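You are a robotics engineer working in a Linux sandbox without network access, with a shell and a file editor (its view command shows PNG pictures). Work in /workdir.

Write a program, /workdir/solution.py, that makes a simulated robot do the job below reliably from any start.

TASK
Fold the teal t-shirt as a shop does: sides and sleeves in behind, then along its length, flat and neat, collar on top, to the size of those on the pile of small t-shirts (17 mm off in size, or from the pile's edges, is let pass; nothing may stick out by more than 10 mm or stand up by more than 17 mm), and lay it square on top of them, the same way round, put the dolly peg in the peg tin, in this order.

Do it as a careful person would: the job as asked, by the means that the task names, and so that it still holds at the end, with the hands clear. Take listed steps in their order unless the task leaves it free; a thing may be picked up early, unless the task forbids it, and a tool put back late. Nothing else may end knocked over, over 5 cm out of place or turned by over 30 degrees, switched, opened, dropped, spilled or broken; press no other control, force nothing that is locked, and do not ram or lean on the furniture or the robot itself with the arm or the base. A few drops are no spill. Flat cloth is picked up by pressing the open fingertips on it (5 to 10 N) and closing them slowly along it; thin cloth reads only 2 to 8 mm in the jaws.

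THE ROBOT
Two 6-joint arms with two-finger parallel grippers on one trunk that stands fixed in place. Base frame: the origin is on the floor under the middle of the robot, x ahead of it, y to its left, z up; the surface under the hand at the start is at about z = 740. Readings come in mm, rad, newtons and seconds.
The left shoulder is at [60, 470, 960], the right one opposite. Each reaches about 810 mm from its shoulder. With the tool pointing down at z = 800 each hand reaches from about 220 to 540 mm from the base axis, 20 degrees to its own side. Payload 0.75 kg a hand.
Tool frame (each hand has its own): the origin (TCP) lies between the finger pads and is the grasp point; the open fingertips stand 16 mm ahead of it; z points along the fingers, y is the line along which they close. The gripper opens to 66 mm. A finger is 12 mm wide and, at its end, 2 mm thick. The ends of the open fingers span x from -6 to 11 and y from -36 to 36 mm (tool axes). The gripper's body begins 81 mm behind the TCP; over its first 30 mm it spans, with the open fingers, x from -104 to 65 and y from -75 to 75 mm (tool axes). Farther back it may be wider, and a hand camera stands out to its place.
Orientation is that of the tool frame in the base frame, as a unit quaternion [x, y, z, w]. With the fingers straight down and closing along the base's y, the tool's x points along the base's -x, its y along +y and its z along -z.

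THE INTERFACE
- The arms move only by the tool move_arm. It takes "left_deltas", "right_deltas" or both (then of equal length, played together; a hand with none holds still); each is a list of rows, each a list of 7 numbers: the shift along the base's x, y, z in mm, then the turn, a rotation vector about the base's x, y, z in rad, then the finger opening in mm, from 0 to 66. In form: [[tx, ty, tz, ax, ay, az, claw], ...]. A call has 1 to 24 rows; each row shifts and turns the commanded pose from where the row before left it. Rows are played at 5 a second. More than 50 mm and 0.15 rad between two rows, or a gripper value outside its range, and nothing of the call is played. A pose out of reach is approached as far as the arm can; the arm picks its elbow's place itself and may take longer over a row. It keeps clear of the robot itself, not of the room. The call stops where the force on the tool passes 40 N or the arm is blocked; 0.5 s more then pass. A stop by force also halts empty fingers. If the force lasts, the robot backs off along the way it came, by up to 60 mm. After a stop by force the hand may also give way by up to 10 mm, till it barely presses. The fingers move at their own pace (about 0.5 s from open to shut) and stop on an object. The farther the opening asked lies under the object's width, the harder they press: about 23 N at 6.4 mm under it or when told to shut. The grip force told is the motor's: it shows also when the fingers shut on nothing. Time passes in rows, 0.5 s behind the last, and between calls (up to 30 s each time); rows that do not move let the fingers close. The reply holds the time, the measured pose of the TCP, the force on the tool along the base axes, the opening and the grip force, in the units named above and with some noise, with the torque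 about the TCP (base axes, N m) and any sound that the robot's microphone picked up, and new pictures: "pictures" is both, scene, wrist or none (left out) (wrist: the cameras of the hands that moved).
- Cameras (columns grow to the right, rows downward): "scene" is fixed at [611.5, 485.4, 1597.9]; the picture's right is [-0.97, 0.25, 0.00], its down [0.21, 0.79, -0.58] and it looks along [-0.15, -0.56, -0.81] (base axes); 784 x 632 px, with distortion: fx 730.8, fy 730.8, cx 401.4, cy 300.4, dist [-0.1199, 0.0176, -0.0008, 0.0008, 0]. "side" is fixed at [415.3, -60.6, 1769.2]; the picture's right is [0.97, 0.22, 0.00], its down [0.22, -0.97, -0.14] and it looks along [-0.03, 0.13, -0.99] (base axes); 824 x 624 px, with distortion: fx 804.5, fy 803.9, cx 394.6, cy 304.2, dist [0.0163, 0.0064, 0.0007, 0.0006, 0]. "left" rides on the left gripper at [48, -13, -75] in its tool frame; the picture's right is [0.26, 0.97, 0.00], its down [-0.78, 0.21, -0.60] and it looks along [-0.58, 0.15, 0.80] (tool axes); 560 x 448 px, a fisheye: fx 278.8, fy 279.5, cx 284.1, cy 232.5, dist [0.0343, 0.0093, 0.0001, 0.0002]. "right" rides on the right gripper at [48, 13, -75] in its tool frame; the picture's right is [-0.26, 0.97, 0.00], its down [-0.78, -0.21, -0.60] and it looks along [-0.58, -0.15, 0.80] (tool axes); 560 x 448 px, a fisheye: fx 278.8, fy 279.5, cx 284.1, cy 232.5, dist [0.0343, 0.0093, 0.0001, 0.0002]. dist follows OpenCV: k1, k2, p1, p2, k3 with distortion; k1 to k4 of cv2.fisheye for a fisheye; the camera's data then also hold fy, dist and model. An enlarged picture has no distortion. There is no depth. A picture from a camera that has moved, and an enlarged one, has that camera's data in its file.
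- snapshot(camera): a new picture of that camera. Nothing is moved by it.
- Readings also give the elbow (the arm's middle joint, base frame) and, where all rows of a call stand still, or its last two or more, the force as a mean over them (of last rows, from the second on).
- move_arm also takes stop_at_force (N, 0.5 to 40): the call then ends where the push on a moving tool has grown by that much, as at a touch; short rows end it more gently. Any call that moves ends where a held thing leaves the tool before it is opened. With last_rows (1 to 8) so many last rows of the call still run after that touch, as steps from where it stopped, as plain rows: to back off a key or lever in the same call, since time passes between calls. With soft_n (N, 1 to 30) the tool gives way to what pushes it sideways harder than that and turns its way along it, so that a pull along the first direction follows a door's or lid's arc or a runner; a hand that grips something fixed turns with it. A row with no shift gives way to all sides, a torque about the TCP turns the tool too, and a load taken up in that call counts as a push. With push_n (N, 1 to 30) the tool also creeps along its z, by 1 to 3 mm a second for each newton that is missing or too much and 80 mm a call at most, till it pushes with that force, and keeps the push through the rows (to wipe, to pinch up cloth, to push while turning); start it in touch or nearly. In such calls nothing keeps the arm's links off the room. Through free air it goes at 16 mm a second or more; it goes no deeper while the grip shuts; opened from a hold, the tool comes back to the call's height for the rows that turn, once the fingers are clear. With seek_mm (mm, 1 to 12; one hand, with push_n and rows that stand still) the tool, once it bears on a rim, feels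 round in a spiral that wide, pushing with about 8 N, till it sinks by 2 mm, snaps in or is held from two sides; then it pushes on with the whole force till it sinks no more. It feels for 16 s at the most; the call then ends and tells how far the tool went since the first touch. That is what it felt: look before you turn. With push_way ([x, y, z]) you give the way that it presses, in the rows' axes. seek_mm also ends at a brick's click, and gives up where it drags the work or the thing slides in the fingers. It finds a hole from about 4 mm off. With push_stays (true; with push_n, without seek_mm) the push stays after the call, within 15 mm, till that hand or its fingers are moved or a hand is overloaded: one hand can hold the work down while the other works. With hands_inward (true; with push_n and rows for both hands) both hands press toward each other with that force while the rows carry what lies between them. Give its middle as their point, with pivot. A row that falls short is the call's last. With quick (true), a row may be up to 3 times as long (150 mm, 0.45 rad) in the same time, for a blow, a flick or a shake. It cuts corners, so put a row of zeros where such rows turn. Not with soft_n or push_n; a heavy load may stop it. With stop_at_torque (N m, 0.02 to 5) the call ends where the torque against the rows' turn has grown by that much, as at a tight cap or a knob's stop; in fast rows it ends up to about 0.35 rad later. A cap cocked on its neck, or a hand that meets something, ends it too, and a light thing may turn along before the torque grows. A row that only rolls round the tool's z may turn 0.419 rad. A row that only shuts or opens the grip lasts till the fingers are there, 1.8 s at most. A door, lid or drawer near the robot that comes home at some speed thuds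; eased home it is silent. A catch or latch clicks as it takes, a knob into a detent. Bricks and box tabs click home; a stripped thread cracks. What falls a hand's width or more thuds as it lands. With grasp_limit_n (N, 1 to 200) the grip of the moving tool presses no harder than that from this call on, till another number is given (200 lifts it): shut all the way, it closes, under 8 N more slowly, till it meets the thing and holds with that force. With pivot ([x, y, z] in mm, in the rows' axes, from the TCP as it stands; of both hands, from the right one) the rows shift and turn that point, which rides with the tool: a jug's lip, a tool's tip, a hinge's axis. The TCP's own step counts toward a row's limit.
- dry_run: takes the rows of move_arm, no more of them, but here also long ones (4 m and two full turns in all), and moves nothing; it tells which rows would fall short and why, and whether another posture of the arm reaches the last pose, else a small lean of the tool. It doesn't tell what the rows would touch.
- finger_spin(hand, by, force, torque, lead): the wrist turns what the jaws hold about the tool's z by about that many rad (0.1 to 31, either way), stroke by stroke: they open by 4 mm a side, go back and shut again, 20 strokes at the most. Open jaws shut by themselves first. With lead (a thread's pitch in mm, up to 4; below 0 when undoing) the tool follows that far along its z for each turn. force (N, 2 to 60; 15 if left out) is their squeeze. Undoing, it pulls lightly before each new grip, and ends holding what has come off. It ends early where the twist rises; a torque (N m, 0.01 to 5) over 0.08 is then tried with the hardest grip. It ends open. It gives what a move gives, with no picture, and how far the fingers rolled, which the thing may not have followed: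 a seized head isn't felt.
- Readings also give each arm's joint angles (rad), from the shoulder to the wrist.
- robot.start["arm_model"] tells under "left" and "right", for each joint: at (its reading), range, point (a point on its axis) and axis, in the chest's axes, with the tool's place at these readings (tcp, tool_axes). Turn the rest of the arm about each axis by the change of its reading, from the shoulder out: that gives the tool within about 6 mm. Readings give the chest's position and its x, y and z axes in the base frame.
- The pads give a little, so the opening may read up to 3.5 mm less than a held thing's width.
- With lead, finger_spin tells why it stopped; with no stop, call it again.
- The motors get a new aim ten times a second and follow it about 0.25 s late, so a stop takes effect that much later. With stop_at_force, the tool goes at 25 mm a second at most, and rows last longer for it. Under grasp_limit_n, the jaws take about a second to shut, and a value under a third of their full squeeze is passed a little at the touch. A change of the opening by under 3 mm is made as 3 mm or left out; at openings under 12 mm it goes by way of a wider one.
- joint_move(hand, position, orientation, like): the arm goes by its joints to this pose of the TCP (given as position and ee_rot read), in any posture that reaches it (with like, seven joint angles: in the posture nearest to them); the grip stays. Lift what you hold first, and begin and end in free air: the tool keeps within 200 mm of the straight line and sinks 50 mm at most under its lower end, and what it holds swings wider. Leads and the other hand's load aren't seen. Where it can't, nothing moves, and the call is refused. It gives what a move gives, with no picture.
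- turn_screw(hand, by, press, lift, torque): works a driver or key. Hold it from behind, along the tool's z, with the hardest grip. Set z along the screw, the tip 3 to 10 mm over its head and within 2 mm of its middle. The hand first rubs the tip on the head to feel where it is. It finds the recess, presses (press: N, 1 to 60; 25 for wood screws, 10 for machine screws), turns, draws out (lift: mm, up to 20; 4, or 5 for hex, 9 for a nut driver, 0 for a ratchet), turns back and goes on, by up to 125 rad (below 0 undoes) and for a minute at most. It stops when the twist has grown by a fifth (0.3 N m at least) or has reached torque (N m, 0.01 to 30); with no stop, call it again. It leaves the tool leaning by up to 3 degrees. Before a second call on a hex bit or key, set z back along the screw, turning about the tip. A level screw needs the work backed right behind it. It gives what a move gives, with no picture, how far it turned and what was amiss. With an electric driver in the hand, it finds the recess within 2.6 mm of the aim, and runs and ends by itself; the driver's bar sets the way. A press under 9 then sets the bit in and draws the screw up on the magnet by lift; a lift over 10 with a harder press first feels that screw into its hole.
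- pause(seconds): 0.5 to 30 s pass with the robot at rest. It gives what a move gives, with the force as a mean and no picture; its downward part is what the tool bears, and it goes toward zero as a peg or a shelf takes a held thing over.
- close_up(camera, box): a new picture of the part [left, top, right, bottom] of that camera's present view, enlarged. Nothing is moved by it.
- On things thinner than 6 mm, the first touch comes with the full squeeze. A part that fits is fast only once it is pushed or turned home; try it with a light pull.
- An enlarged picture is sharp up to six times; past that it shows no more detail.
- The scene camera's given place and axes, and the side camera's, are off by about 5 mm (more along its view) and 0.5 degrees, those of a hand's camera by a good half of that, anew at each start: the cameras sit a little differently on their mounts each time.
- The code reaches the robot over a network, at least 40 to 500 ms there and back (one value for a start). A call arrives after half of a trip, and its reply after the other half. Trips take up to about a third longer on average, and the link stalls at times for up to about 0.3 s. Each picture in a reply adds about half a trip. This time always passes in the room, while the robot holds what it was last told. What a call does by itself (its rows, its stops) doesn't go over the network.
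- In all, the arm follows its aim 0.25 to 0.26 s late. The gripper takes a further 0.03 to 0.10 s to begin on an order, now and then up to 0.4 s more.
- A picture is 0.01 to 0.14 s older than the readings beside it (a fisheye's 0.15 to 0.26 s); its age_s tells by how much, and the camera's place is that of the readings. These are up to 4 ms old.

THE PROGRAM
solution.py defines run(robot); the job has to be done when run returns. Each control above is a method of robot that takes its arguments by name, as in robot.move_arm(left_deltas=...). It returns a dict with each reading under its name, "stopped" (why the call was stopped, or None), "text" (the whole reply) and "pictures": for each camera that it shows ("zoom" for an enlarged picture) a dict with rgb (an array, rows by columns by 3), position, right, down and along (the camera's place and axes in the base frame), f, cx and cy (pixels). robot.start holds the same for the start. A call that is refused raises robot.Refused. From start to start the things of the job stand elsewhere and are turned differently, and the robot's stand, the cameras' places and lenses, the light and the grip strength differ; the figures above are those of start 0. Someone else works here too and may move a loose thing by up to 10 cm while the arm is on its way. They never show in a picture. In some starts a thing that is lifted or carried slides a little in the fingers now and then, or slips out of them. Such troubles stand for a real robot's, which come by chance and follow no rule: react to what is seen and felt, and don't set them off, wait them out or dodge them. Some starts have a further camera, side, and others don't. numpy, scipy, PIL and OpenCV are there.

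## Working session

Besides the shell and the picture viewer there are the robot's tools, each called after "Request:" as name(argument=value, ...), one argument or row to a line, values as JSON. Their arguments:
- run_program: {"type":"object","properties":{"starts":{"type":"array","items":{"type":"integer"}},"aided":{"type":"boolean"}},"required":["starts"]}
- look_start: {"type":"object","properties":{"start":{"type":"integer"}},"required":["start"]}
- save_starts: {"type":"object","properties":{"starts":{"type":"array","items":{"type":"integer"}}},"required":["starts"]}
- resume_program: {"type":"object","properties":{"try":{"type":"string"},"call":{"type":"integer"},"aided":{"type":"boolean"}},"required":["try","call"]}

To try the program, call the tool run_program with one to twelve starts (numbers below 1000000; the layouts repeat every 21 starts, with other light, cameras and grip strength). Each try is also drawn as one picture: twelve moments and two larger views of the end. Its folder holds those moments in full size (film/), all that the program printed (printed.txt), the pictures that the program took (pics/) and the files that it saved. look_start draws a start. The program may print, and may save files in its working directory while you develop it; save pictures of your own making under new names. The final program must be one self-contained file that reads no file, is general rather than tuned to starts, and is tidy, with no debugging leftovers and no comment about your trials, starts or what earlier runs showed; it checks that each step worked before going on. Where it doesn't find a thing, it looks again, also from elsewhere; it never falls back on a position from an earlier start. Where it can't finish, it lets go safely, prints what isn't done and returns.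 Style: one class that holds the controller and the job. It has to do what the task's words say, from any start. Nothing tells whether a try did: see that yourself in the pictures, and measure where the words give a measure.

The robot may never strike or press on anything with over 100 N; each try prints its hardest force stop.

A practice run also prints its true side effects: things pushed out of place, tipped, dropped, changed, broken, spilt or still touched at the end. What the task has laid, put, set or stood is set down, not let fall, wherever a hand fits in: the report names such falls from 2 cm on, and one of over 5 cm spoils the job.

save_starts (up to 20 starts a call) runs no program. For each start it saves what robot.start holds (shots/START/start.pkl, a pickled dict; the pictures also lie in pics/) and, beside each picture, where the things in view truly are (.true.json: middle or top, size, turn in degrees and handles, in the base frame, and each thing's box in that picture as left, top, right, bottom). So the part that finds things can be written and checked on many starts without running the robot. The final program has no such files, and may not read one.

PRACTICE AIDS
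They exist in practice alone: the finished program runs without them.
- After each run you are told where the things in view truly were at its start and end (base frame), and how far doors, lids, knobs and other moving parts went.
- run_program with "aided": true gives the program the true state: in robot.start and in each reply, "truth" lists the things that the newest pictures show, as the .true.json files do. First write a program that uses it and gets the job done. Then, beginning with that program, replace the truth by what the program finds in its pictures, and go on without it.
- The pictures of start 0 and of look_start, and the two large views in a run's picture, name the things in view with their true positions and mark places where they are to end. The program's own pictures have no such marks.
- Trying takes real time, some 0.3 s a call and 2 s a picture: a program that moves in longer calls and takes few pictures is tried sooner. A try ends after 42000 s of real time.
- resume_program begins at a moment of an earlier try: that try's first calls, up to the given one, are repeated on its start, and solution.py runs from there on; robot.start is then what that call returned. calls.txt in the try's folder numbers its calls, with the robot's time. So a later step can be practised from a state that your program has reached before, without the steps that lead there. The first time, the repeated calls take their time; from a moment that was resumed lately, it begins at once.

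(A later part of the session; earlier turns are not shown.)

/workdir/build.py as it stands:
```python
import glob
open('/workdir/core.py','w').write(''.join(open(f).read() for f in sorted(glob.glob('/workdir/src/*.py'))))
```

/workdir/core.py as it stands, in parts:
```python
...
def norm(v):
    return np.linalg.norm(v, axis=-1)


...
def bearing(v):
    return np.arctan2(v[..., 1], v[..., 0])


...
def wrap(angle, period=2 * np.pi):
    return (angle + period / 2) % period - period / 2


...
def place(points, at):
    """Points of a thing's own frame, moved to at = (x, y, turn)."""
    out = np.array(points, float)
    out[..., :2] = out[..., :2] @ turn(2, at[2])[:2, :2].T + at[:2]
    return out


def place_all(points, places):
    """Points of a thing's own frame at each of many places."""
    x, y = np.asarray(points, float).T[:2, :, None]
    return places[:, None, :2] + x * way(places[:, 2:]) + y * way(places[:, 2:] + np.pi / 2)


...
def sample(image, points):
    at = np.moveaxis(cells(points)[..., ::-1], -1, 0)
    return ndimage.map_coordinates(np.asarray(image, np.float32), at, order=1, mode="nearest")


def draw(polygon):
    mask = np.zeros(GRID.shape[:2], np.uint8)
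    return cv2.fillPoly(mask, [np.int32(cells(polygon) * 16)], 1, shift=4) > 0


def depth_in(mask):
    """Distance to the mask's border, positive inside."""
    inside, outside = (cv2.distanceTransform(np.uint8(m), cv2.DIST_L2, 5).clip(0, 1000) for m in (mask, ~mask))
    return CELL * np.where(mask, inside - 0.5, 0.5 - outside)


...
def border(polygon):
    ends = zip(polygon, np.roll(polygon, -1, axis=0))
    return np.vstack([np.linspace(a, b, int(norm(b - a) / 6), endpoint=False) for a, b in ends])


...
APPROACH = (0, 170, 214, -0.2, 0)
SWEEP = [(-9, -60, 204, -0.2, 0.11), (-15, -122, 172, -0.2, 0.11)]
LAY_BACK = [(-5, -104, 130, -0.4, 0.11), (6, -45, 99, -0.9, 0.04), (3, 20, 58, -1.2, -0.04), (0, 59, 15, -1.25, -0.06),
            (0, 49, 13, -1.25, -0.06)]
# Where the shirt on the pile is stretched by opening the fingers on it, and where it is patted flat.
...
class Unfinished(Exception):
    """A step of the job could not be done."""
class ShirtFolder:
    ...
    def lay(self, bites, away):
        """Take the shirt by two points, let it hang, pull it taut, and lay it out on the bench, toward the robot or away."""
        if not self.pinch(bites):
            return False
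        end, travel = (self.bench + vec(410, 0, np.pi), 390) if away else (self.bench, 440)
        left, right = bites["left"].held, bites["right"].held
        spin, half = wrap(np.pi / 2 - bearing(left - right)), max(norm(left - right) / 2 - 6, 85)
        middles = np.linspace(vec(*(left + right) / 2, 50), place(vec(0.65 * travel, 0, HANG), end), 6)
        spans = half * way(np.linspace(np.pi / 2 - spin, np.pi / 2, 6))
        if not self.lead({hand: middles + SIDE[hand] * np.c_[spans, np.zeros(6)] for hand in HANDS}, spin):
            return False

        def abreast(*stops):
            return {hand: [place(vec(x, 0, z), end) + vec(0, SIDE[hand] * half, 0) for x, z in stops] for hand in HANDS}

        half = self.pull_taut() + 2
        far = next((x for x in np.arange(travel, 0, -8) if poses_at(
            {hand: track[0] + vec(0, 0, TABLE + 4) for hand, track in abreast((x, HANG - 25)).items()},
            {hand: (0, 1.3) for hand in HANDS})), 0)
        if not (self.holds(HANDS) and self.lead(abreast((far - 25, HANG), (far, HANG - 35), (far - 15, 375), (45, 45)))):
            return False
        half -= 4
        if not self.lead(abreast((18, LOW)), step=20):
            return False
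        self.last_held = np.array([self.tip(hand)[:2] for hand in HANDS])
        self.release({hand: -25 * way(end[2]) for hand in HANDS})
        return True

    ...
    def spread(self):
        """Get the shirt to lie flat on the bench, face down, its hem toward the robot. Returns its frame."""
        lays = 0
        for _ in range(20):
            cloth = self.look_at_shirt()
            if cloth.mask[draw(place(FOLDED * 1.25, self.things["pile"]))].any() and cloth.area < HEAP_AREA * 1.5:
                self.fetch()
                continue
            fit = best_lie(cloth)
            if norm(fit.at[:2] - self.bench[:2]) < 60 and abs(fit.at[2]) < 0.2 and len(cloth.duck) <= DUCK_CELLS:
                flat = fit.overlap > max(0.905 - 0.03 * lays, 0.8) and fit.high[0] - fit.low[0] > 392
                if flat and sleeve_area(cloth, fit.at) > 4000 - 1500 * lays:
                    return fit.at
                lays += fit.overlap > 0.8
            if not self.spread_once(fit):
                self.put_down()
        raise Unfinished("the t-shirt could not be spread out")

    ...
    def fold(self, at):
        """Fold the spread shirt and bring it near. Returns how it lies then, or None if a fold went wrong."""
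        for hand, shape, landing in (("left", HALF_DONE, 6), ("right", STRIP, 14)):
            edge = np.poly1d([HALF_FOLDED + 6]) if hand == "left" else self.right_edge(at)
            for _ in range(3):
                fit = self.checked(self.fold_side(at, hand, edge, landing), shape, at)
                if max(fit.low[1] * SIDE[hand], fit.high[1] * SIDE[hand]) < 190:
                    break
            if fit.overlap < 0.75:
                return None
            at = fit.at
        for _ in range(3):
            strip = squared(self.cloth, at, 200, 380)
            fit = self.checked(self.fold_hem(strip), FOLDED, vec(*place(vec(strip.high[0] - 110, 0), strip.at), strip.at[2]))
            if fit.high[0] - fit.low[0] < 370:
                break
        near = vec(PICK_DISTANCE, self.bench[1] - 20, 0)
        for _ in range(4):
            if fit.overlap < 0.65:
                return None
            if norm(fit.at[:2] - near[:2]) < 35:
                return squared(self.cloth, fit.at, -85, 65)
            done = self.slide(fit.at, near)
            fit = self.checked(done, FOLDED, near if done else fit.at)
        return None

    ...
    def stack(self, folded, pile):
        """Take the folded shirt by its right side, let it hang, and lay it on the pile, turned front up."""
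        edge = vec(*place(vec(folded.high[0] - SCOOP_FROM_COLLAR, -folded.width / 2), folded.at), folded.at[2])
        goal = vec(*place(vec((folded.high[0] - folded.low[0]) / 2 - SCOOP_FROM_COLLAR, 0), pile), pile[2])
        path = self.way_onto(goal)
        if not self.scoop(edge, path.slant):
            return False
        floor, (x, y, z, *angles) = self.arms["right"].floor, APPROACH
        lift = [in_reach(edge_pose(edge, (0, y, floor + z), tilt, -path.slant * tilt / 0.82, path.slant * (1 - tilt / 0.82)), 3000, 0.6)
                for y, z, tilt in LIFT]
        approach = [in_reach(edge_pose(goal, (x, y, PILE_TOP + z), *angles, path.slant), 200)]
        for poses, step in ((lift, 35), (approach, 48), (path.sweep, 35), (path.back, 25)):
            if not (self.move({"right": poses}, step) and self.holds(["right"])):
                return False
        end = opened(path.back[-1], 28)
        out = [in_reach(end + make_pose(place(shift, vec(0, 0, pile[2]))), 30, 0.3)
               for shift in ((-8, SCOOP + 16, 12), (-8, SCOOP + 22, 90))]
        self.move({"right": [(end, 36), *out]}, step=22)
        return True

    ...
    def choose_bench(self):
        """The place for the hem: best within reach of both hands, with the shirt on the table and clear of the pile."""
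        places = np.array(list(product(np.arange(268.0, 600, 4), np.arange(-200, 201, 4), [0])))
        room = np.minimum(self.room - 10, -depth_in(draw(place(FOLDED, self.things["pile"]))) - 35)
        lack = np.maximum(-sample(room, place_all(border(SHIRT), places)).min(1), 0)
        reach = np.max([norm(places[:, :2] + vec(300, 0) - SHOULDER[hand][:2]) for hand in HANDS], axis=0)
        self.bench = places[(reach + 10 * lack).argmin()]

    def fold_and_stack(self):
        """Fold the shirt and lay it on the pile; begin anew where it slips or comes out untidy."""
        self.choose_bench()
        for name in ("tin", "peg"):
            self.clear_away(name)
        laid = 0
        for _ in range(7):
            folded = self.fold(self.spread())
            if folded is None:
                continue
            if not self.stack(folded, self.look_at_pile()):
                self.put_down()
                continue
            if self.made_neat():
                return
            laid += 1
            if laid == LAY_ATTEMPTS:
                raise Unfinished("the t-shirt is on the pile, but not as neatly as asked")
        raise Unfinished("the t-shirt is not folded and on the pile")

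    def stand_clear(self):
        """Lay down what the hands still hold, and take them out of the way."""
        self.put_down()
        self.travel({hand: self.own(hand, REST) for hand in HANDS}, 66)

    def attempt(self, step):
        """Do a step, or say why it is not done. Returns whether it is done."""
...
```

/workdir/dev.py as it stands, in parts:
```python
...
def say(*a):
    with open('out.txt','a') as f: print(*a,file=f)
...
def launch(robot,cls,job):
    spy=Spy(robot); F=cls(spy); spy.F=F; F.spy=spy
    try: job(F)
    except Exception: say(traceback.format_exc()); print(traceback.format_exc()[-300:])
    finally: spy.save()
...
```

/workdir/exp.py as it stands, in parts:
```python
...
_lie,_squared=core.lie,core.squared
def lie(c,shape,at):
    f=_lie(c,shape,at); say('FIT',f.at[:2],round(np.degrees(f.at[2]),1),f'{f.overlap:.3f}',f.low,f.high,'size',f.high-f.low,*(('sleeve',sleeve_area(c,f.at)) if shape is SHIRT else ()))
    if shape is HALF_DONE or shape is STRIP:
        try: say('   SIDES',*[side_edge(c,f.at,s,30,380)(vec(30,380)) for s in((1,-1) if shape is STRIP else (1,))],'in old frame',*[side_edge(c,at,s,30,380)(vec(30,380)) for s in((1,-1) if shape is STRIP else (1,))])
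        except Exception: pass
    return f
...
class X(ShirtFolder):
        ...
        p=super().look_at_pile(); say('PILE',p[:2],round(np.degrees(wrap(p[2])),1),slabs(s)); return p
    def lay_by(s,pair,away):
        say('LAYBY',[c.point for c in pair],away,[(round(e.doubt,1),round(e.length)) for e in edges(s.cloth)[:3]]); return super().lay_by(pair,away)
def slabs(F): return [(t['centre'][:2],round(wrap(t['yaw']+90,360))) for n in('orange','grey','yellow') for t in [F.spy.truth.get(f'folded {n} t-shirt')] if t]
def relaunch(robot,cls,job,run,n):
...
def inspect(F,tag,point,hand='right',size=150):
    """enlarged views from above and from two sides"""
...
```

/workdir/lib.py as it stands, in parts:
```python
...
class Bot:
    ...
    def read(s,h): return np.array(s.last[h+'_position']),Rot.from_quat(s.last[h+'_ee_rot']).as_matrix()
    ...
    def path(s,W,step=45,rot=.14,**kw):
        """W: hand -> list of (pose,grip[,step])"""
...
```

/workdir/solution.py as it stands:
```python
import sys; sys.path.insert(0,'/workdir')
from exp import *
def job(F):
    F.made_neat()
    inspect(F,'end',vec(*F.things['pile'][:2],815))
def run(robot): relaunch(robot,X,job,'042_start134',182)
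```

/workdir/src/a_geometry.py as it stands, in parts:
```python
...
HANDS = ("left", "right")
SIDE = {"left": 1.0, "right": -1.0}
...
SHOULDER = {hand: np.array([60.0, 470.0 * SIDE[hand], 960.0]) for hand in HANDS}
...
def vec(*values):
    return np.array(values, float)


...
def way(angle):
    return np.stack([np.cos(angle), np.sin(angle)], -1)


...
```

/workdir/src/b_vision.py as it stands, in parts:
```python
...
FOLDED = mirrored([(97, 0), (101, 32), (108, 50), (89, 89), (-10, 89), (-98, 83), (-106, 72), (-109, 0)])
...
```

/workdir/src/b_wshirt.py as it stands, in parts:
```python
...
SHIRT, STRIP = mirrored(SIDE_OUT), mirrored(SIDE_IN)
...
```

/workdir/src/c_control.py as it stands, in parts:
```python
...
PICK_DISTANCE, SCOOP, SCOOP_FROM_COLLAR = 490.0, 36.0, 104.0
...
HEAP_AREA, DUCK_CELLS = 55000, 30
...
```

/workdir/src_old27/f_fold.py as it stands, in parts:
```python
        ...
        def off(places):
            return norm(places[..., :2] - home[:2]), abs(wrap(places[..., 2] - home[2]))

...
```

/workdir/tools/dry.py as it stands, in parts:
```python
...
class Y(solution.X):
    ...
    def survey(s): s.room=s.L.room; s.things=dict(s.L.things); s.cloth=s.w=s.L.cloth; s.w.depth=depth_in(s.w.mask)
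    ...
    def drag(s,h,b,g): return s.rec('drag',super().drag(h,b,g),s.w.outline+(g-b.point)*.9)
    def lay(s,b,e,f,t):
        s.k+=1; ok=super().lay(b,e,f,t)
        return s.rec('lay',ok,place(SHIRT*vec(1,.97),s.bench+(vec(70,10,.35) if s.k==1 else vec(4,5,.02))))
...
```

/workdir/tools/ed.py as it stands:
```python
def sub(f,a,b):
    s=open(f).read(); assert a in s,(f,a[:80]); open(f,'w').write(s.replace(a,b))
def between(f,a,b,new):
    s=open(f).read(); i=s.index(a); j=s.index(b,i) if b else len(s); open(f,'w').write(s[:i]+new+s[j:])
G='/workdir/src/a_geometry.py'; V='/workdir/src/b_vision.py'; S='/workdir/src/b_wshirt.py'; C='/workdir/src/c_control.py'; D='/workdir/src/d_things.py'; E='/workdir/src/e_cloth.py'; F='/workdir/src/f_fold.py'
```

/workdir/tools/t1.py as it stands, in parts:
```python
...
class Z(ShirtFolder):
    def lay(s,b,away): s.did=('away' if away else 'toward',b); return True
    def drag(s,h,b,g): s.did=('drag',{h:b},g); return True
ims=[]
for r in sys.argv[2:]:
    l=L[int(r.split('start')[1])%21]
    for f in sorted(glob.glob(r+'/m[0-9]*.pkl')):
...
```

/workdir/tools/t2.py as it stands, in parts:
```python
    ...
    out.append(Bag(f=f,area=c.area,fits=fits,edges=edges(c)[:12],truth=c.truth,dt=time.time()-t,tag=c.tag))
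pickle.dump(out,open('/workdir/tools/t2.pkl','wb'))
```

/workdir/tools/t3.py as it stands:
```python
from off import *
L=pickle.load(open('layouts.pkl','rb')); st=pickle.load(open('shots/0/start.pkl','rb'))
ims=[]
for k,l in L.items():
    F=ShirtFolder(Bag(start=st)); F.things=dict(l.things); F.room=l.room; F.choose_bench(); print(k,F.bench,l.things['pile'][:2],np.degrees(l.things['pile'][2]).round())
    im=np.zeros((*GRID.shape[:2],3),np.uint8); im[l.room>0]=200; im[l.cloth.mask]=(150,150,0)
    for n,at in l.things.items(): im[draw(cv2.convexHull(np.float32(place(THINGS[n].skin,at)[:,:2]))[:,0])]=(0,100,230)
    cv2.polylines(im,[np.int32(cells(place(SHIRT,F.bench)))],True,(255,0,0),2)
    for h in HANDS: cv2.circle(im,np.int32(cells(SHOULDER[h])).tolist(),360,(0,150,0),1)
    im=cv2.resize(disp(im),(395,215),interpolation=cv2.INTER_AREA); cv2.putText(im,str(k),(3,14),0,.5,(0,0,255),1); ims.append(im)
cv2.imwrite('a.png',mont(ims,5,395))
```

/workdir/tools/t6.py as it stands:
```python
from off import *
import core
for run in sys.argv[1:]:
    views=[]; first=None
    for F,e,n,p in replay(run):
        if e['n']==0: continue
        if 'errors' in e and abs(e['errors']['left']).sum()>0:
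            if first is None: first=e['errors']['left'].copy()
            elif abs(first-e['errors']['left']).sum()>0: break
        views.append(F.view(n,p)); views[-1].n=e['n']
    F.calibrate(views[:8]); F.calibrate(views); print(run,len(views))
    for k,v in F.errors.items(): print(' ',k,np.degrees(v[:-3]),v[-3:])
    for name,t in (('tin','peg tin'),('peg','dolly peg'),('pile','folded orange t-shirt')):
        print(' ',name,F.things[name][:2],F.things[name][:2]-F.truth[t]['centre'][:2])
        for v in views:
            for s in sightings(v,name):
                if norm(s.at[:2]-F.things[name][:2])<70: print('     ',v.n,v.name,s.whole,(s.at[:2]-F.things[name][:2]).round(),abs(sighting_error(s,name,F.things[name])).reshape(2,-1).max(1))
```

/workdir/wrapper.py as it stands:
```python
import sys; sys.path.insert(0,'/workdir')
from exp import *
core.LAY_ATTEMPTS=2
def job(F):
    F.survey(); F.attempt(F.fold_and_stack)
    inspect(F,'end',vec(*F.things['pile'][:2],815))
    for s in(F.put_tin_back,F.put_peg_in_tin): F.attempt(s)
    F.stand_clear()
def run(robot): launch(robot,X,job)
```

View /workdir/a.png

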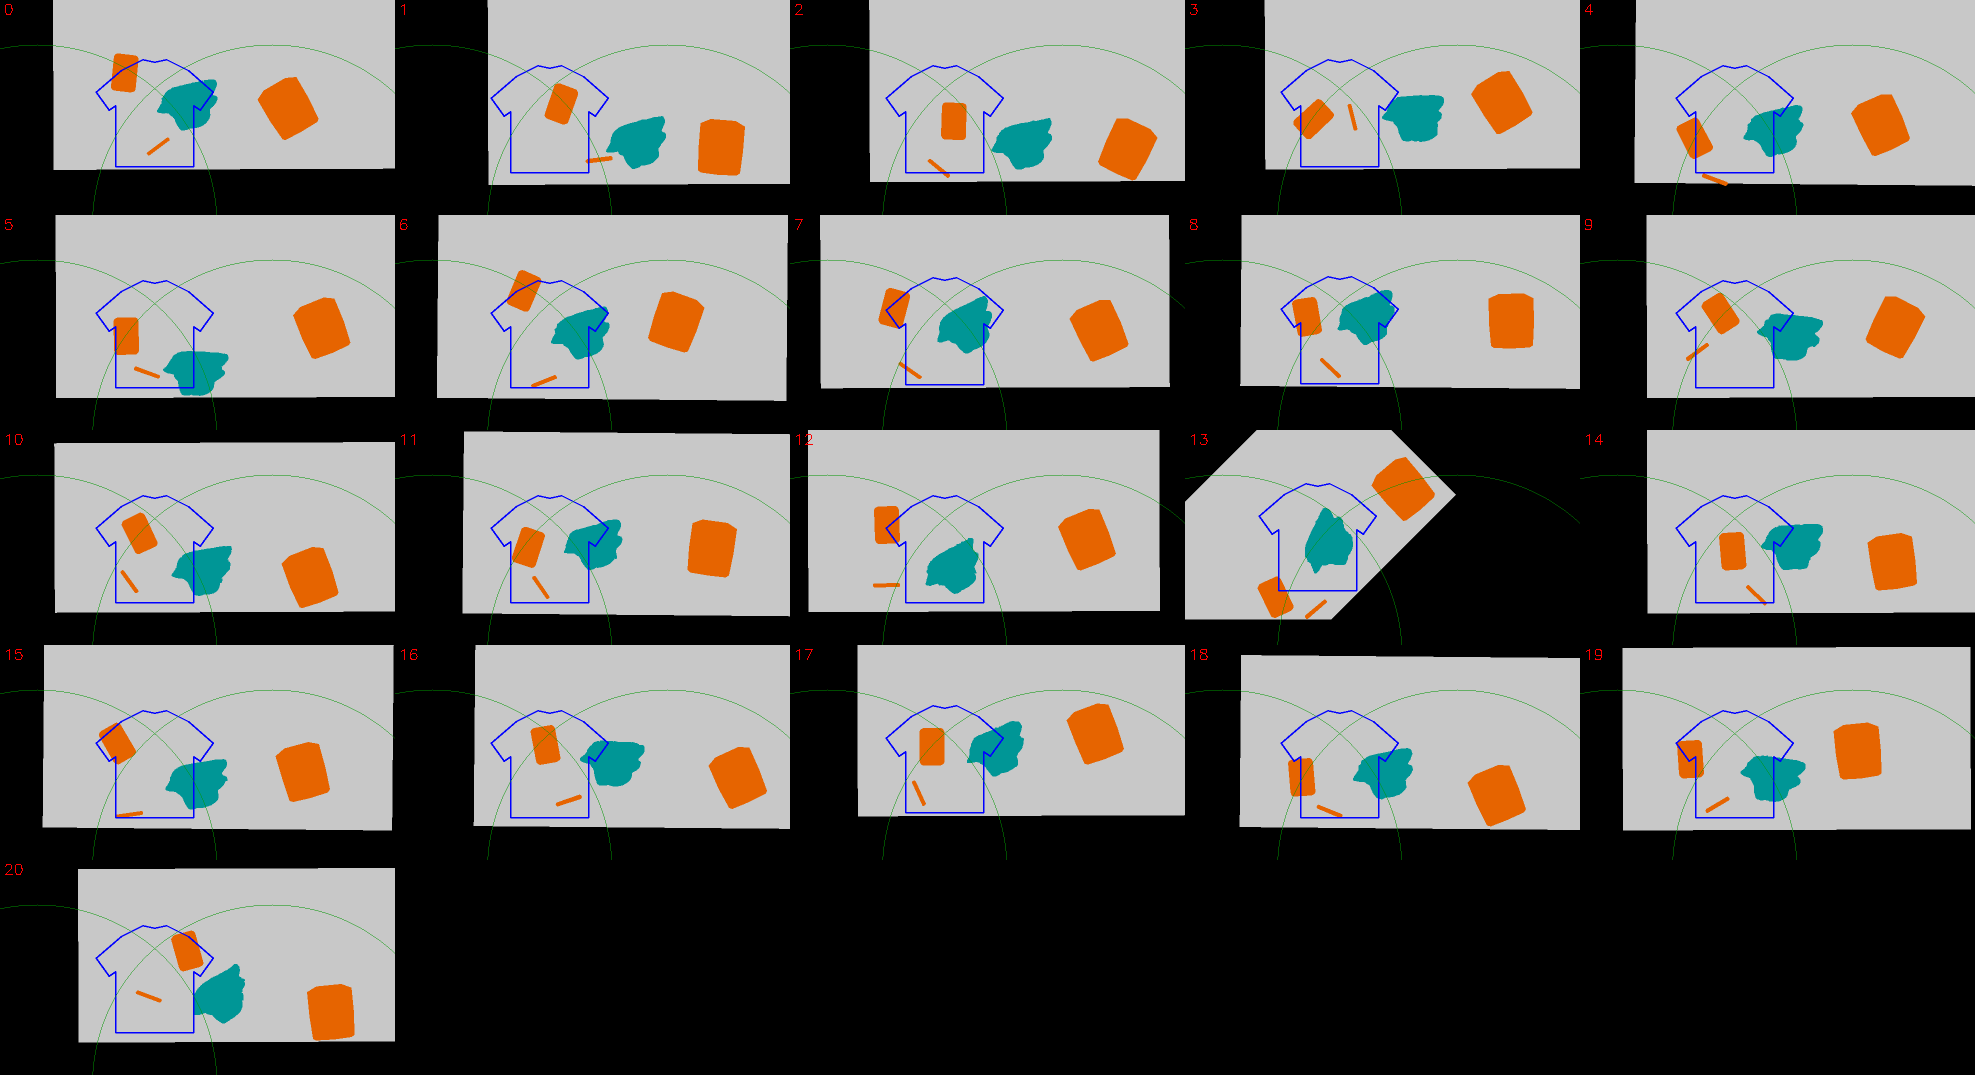

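```bash
cd /workdir; cat > /tmp/e3.py <<'EOF'
import sys; sys.path.insert(0,'/workdir/tools')
from ed import *
between(F,'        places = np.array(list(product(np.arange(268.0','    def fold_and_stack','''        places = np.array(list(product(np.arange(268.0, 450, 4), np.arange(-160, 161, 8), np.linspace(-0.3, 0.3, 9))))
        room = np.minimum(self.room - 10, -depth_in(draw(place(FOLDED, self.things["pile"]))) - 25)
        lack = np.maximum(-sample(room, place_all(np.vstack([SHIRT, border(SHIRT)[::4]]), places)).min(1), 0)
        reach = np.max([norm(place_all([(300, 0), (14, -142 * SIDE[hand])], places) - SHOULDER[hand][:2]) for hand in HANDS], (0, 2))
        self.bench = places[(reach + 10 * lack + 60 * abs(places[:, 2])).argmin()]

''')
sub(E,'''        spin, half = wrap(np.pi / 2 - bearing(left - right)), max(norm(left - right) / 2 - 6, 85)
''','''        facing = self.bench[2] + np.pi / 2
        spin, half = wrap(facing - bearing(left - right)), max(norm(left - right) / 2 - 6, 85)
''')
sub(E,'way(np.linspace(np.pi / 2 - spin, np.pi / 2, 6))','way(np.linspace(facing - spin, facing, 6))')
sub(E,'vec(0, SIDE[hand] * half, 0) for x, z in stops]','SIDE[hand] * half * vec(*way(facing), 0) for x, z in stops]')
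sub(E,'''            if norm(fit.at[:2] - self.bench[:2]) < 60 and abs(fit.at[2]) < 0.2 and len(cloth.duck) <= DUCK_CELLS:
''','''            off = fit.at - self.bench
            if norm(off[:2]) < 60 and abs(off[2]) < 0.2 and len(cloth.duck) <= DUCK_CELLS:
''')
sub(F,'''            if fit.overlap < 0.75:
                return None
            at = fit.at
''','''            if fit.overlap < 0.75 or (shape is STRIP and fit.high[1] - fit.low[1] > 224):
                return None
            at = fit.at
''')
sub(F,'(folded.high[0] - folded.low[0]) / 2 - SCOOP_FROM_COLLAR, 0)','(folded.high[0] - folded.low[0]) / 2 + 5 - SCOOP_FROM_COLLAR, 0)')
sub(C,'(-15, -122, 172','(-15, -128, 172')
sub(C,'(-5, -104, 130','(-5, -109, 130')
sub(C,'(0, 59, 15,','(0, 62, 15,')
sub(C,'(0, 49, 13,','(0, 52, 13,')
between('/workdir/exp.py','    def lay_by(s','def slabs','''    def lay(s,b,away):
        say('LAYBY',[c.point for c in b.values()],away); return super().lay(b,away)
    def drag(s,h,b,g):
        say('DRAG',h,b.point,g); return super().drag(h,b,g)
''')
sub('/workdir/exp.py',"""def lie(c,shape,at):
    f=_lie(c,shape,at); say(""","""_best=core.best_lie
def best_lie(c):
    f=_best(c); return lie(c,SHIRT,None,f)
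core.best_lie=best_lie
def lie(c,shape,at,f=None):
    if shape is SHIRT and f is None: return _lie(c,shape,at)
    f=f or _lie(c,shape,at); say(""")
sub('/workdir/tools/dry.py','''    def lay(s,b,e,f,t):
        s.k+=1; ok=super().lay(b,e,f,t)''','''    def lay(s,*a):
        s.k+=1; ok=super().lay(*a)''')
EOF
python /tmp/e3.py; rm -f a.png; python tools/t3.py; cp wrapper.py solution.py; time python tools/dry.py 2>&1 | cut -c1-230; grep -c '!!' /tmp/fk/out.txt; grep -B3 -A8 Traceback /tmp/fk/out.txt | head -40
```

```text
0 [292.   0.   0.] [ 527.6 -533.5] 30.0
1 [268.   0.   0.] [ 369.6 -685. ] -5.0
2 [268.   0.   0.] [ 365.5 -731. ] -25.0
3 [292.   0.   0.] [ 551.4 -648.3] 31.0
4 [268.   0.   0.] [ 461.6 -584.7] 25.0
5 [268.   0.   0.] [ 508.9 -668.7] 22.0
6 [268.   0.   0.] [ 533.4 -505.5] -19.0
7 [280.   0.   0.] [ 499.8 -618.5] 24.0
8 [284.   0.   0.] [ 535.6 -686.8] 1.0
9 [268.   0.   0.] [ 512.1 -641.5] -27.0
10 [268.   0.   0.] [ 371.8 -622.4] 21.0
11 [268.   0.   0.] [ 485.7 -647.4] -8.0
12 [268.   0.   0.] [ 524.  -569.9] 22.0
13 [332.   96.   -0.1] [ 724.7 -253.4] 40.0
14 [268.   0.   0.] [ 432.3 -631.8] 8.0
15 [268.   0.   0.] [ 453.  -594.3] 16.0
16 [268.   0.   0.] [ 430.7 -752.8] 24.0
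17 [288.   0.   0.] [ 606.1 -602.7] 21.0
18 [268.   0.   0.] [ 359.8 -629.1] 23.0
19 [268.   0.   0.] [ 535.3 -493.9] 6.0
20 [268.   0.   0.] [ 349.9 -706.7] 6.0
0 2s lay@51 lay@83 side@104 side@120 hem@154 slide@169 stack slant 0.0 [-0.2 -0.2 -0.4 -0.9 -1.2 -1.2 -1.2] -1.25@208 end 369
1 3s drag@51 lay@83 lay@114 side@135 side@152 hem@186 slide@201 stack slant 0.0 [-0.2 -0.2 -0.4 -0.9 -1.2 -1.2 -1.2] -1.25@241 end 413
JOINT right [ 638.6 -154.   814.9] [ 0.6 -0.5  1.2 -1.6  0.2  1.8] [ 0.5 -0.5  1.1 -0.7  0.2  0.8]
2 3s drag@47 lay@78 lay@110 side@131 side@151 hem@185 slide@200 stack slant 0.0 [-0.2 -0.2 -0.4 -0.9 -1.2 -1.2 -1.2] -1.25@242 end 415
JOINT left [603.  221.3 811.9] [-0.4 -0.7  1.5 -1.8  0.2  2. ] [-0.4 -0.7  1.4 -0.7  0.2  0.9]
3 6s drag@59 lay@91 lay@123 side@144 side@160 hem@194 slide@209 stack slant 0.0 [-0.3 -0.4 -0.4 -0.9 -1.2 -1.2 -1.2] -1.25@248 end 414
4 2s lay@62 lay@93 side@114 side@130 hem@164 slide@180 stack slant 0.0 [-0.2 -0.2 -0.4 -0.9 -1.2 -1.2 -1.2] -1.25@219 end 387
5 2s lay@54 lay@85 side@106 side@122 hem@156 slide@172 stack slant 0.0 [-0.2 -0.3 -0.4 -0.9 -1.2 -1.2 -1.2] -1.25@212 end 378
6 2s lay@50 lay@82 side@103 side@119 hem@153 slide@168 stack slant 0.2 [-0.2 -0.2 -0.4 -0.9 -1.2 -1.1 -1.1] -1.01@207 end 370
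JOINT left [512.   80.4 896.3] [-0.7 -0.3  0.2 -0.1  1.7 -1.9] [-0.7 -0.2  0.  -0.   1.8 -2. ]
7 2s lay@58 lay@89 side@110 side@126 hem@161 slide@177 stack slant 0.0 [-0.2 -0.2 -0.4 -0.9 -1.2 -1.2 -1.2] -1.25@218 end 387
8 2s lay@50 lay@82 side@103 side@119 hem@153 slide@168 stack slant 0.0 [-0.2 -0.3 -0.4 -0.9 -1.2 -1.2 -1.2] -1.25@208 end 373
9 2s drag@43 lay@75 lay@106 side@127 side@147 hem@181 slide@197 stack slant 0.0 [-0.2 -0.2 -0.4 -0.9 -1.2 -0.9 -1. ] -0.89@237 end 404
10 2s lay@54 lay@85 side@106 side@123 hem@157 slide@172 stack slant 0.0 [-0.2 -0.2 -0.4 -0.9 -1.2 -1.2 -1.2] -1.25@212 end 379
JOINT left [731.6 291.6 814.3] [-0.3 -0.5  1.1  1.6  0.3 -1.7] [-0.3 -0.4  0.9  0.6  0.4 -0.8]
11 2s lay@54 lay@86 side@107 side@127 hem@161 slide@176 stack slant 0.0 [-0.2 -0.2 -0.4 -0.9 -1.2 -1.2 -1.2] -1.25@217 end 382
12 2s lay@56 lay@88 side@109 side@129 hem@163 slide@178 stack slant 0.0 [-0.2 -0.2 -0.4 -0.9 -1.2 -1.2 -1.2] -1.25@218 end 387
JOINT right [656.  -18.6 868.2] [ 0.6 -0.3  0.8  1.8  0.2 -1.8] [ 0.6 -0.3  0.6  0.4  0.2 -0.5]
JOINT right [497.7  21.  794.9] [ 0.8 -0.5  1.2  1.8  0.2 -0.4] [ 0.8 -0.5  1.1  0.8  0.2  0.6]
13 5s drag@60 lay@86 lay@118 side@148 side@163 hem@189 slide@203 stack slant 0.5 [-0.9 -1.  -0.9 -0.9 -1.2 -1.1 -1.1] -1.07@241 end 336
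14 3s drag@51 lay@82 lay@114 side@135 side@155 hem@189 slide@204 stack slant 0.0 [-0.2 -0.2 -0.4 -0.9 -1.2 -1.2 -1.2] -1.25@244 end 410
15 2s lay@55 lay@87 side@108 side@124 hem@158 slide@173 stack slant 0.0 [-0.2 -0.2 -0.4 -0.9 -1.2 -1.2 -1.2] -1.25@213 end 381
JOINT right [ 652.1 -167.7  807.4] [ 0.5 -0.5  1.1  0.6  0.2 -0.7] [ 0.4 -0.5  1.2  1.8  0.2 -1.9]
16 4s drag@53 lay@84 lay@116 side@137 side@157 hem@191 slide@206 stack slant 0.0 [-0.2 -0.2 -0.4 -0.9 -1.2 -1.2 -1.2] -1.25@247 end 417
17 3s drag@45 lay@75 lay@107 side@128 side@144 hem@178 slide@193 stack slant 0.0 [-0.4 -0.6 -0.5 -0.9 -1.2 -1.2 -1.2] -1.25@232 end 398
JOINT left [578.5 223.5 829. ] [-0.4 -0.8  1.6 -2.   0.2  2.2] [-0.4 -0.8  1.5 -0.9  0.1  1.1]
JOINT left [590.9 242.6 803.8] [-0.4 -0.7  1.5 -0.3  0.1  0.4] [-0.4 -0.7  1.5  0.5  0.1 -0.5]
JOINT left [602.3 256.8 800.3] [-0.4 -0.7  1.4  0.8  0.2 -1. ] [-0.5 -0.7  1.5  1.8  0.2 -2. ]
JOINT left [609.  252.9 836.2] [-0.4 -0.7  1.5  1.9  0.2 -2.1] [-0.4 -0.8  1.4  0.8  0.2 -1. ]
JOINT left [584.4 240.  829. ] [-0.4 -0.8  1.5  0.4  0.1 -0.4] [-0.4 -0.8  1.5 -0.5  0.1  0.6]
JOINT left [565.  228.  814.8] [-0.4 -0.8  1.5 -1.   0.2  1.2] [-0.4 -0.8  1.6 -1.9  0.2  2.1]
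18 2s lay@58 lay@90 side@111 side@127 hem@161 slide@176 stack slant 0.0 [-0.2 -0.2 -0.4 -0.9 -1.2 -1.2 -1.2] -1.25@217 end 387
JOINT left [573.7 180.4 889.2] [-0.5 -0.3  0.2 -0.   1.6  1. ] [-0.5 -0.2  0.  -0.   1.8  1. ]
19 2s lay@55 lay@87 side@108 side@124 hem@158 slide@173 stack slant 0.0 [-0.2 -0.2 -0.4 -0.9 -1.2 -1.2 -1.2] -1.25@213 end 378
JOINT right [ 594.3 -134.1  815.3] [ 0.6 -0.6  1.3 -1.6  0.2  1.7] [ 0.6 -0.6  1.2 -0.4  0.3  0.6]
20 3s lay@53 lay@84 side@105 side@126 hem@160 slide@175 stack slant 0.0 [-0.2 -0.2 -0.4 -0.9 -1.2 -1.2 -1.2] -1.25@216 end 404
0
real	1m1.078s
user	1m0.628s
sys	0m0.631s
```

```bash
cd /workdir; cat > /tmp/e4.py <<'EOF'
import sys; sys.path.insert(0,'/workdir/tools')
from ed import *
old=open('/workdir/src_old44/f_fold.py').read()
i=old.index('        places = np.array(list(product(np.arange(268.0'); j=old.index('    def fold_and_stack')
between(F,'        places = np.array(list(product(np.arange(268.0','    def fold_and_stack',old[i:j])
sub(E,'''        facing = self.bench[2] + np.pi / 2
        spin, half = wrap(facing - bearing(left - right)), max(norm(left - right) / 2 - 6, 85)
''','''        spin, half = wrap(np.pi / 2 - bearing(left - right)), max(norm(left - right) / 2 - 6, 85)
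''')
sub(E,'way(np.linspace(facing - spin, facing, 6))','way(np.linspace(np.pi / 2 - spin, np.pi / 2, 6))')
sub(E,'SIDE[hand] * half * vec(*way(facing), 0) for x, z in stops]','vec(0, SIDE[hand] * half, 0) for x, z in stops]')
sub(E,'''            off = fit.at - self.bench
            if norm(off[:2]) < 60 and abs(off[2]) < 0.2 and len(cloth.duck) <= DUCK_CELLS:
''','''            if norm(fit.at[:2] - self.bench[:2]) < 60 and abs(fit.at[2]) < 0.2 and len(cloth.duck) <= DUCK_CELLS:
''')
EOF
python /tmp/e4.py; python build.py; python tools/dry.py 0 13 1 2>&1 | cut -c1-230; python tools/t6.py runs/042_start126 | cut -c1-150
```

```text
0 2s lay@51 lay@83 side@104 side@120 hem@154 slide@169 stack slant 0.0 [-0.2 -0.2 -0.4 -0.9 -1.2 -1.2 -1.2] -1.25@208 end 369
JOINT right [582.7  55.6 843.2] [ 0.8 -0.3  0.6 -0.3  0.3  0.4] [ 0.8 -0.3  0.8 -1.6  0.2  1.7]
JOINT right [634.3  12.  868.3] [ 0.7 -0.3  0.7  1.6  0.2 -1.7] [ 0.7 -0.3  0.6  0.4  0.3 -0.4]
JOINT right [498.2  13.1 795.3] [ 0.8 -0.5  1.2  1.8  0.2 -0.5] [ 0.8 -0.5  1.1  0.9  0.2  0.5]
13 7s drag@59 lay@82 lay@113 side@142 side@159 hem@194 slide@209 stack slant 0.5 [-0.9 -1.  -0.9 -0.9 -1.2 -1.1 -1.1] -1.07@247 end 345
1 3s drag@51 lay@83 lay@114 side@135 side@152 hem@186 slide@201 stack slant 0.0 [-0.2 -0.2 -0.4 -0.9 -1.2 -1.2 -1.2] -1.25@241 end 413
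runs/042_start126 16
  left [ 2.3 -0.9  0.7 -4.2 -0.5  3.   0.1 -0.3 -0.1] [ 4.6 -0.9 -0.2]
  right [-0.  -0.7  1.1  1.3 -4.9  2.1 -0.5  0.1  0.1] [-0.4  1.5  0.4]
  scene [-0. -0.  0.] [-0.  0. -0.]
  side [-0.2 -0.1 -0.5] [-0.1  1.1 -0.3]
  tin [671.2 118.9] [12.2  4.9]
      2 scene False [-22. -17.] [11.8  0.5]
      3 side True [3. 0.] [0.5 0.6]
      8 left True [2. 2.] [1.3 0.5]
      9 right False [  8. -33.] [10.1  4.2]
      12 left True [ 4. -3.] [0.3 0.3]
      13 right False [5. 1.] [2.  0.6]
      16 left True [ 8. -4.] [0.9 0.3]
      18 left False [7. 9.] [1.1 0.2]
      20 left False [17.  1.] [9.3 3.5]
      22 right False [11.  7.] [5.2 2. ]
      24 right False [20. 10.] [0.3 0.1]
      26 right True [13.  8.] [0.4 0.3]
  peg [375.6 -14.9] [10.6  1.1]
      2 scene False [-24. -11.] [12.6  0.3]
      3 side True [0. 1.] [0.2 0.2]
      8 left True [1. 1.] [0.4 0.2]
      9 right True [-0.  0.] [0.1 0.3]
      12 left True [1. 1.] [0.4 0.2]
      13 right True [ 1. -2.] [0.5 0.5]
      18 left True [-0. -1.] [0.4 0.3]
      20 left True [ 1. -1.] [0.6 0.4]
      22 right True [-0.  1.] [0.5 0.2]
      24 right True [-0.  0.] [0.5 0.4]
      28 right True [-1.  1.] [0.3 0.3]
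  pile [ 527.1 -536.8] [6.1 2.2]
      6 right True [2. 3.] [1.5 0.8]
      9 right False [7. 2.] [1.5 0.8]
      12 left False [ 4. -5.] [4.9 2.9]
      28 right True [2. 1.] [2.3 1.2]
      30 right False [4. 2.] [2.5 1.1]
```

```bash
cd /workdir; cat > wrapper.py <<'EOF'
import sys; sys.path.insert(0,'/workdir')
from exp import *
core.LAY_ATTEMPTS=2
T0=time.time()
_once=X.spread_once
def once(s,fit):
    if time.time()-T0>6600: raise Unfinished('dev time limit')
    return _once(s,fit)
X.spread_once=once
def job(F):
    F.survey(); F.attempt(F.fold_and_stack)
    inspect(F,'end',vec(*F.things['pile'][:2],815))
    for s in(F.put_tin_back,F.put_peg_in_tin): F.attempt(s)
    F.stand_clear()
def run(robot): launch(robot,X,job)
EOF
cp wrapper.py solution.py; python tools/dry.py 0 | cut -c1-200; du -sh runs; df -h /workdir | tail -1
```

```text
0 2s lay@51 lay@83 side@104 side@120 hem@154 slide@169 stack slant 0.0 [-0.2 -0.2 -0.4 -0.9 -1.2 -1.2 -1.2] -1.25@208 end 369
2.4G	runs
/dev/vda        252G  4.3G   77G   6% /
```

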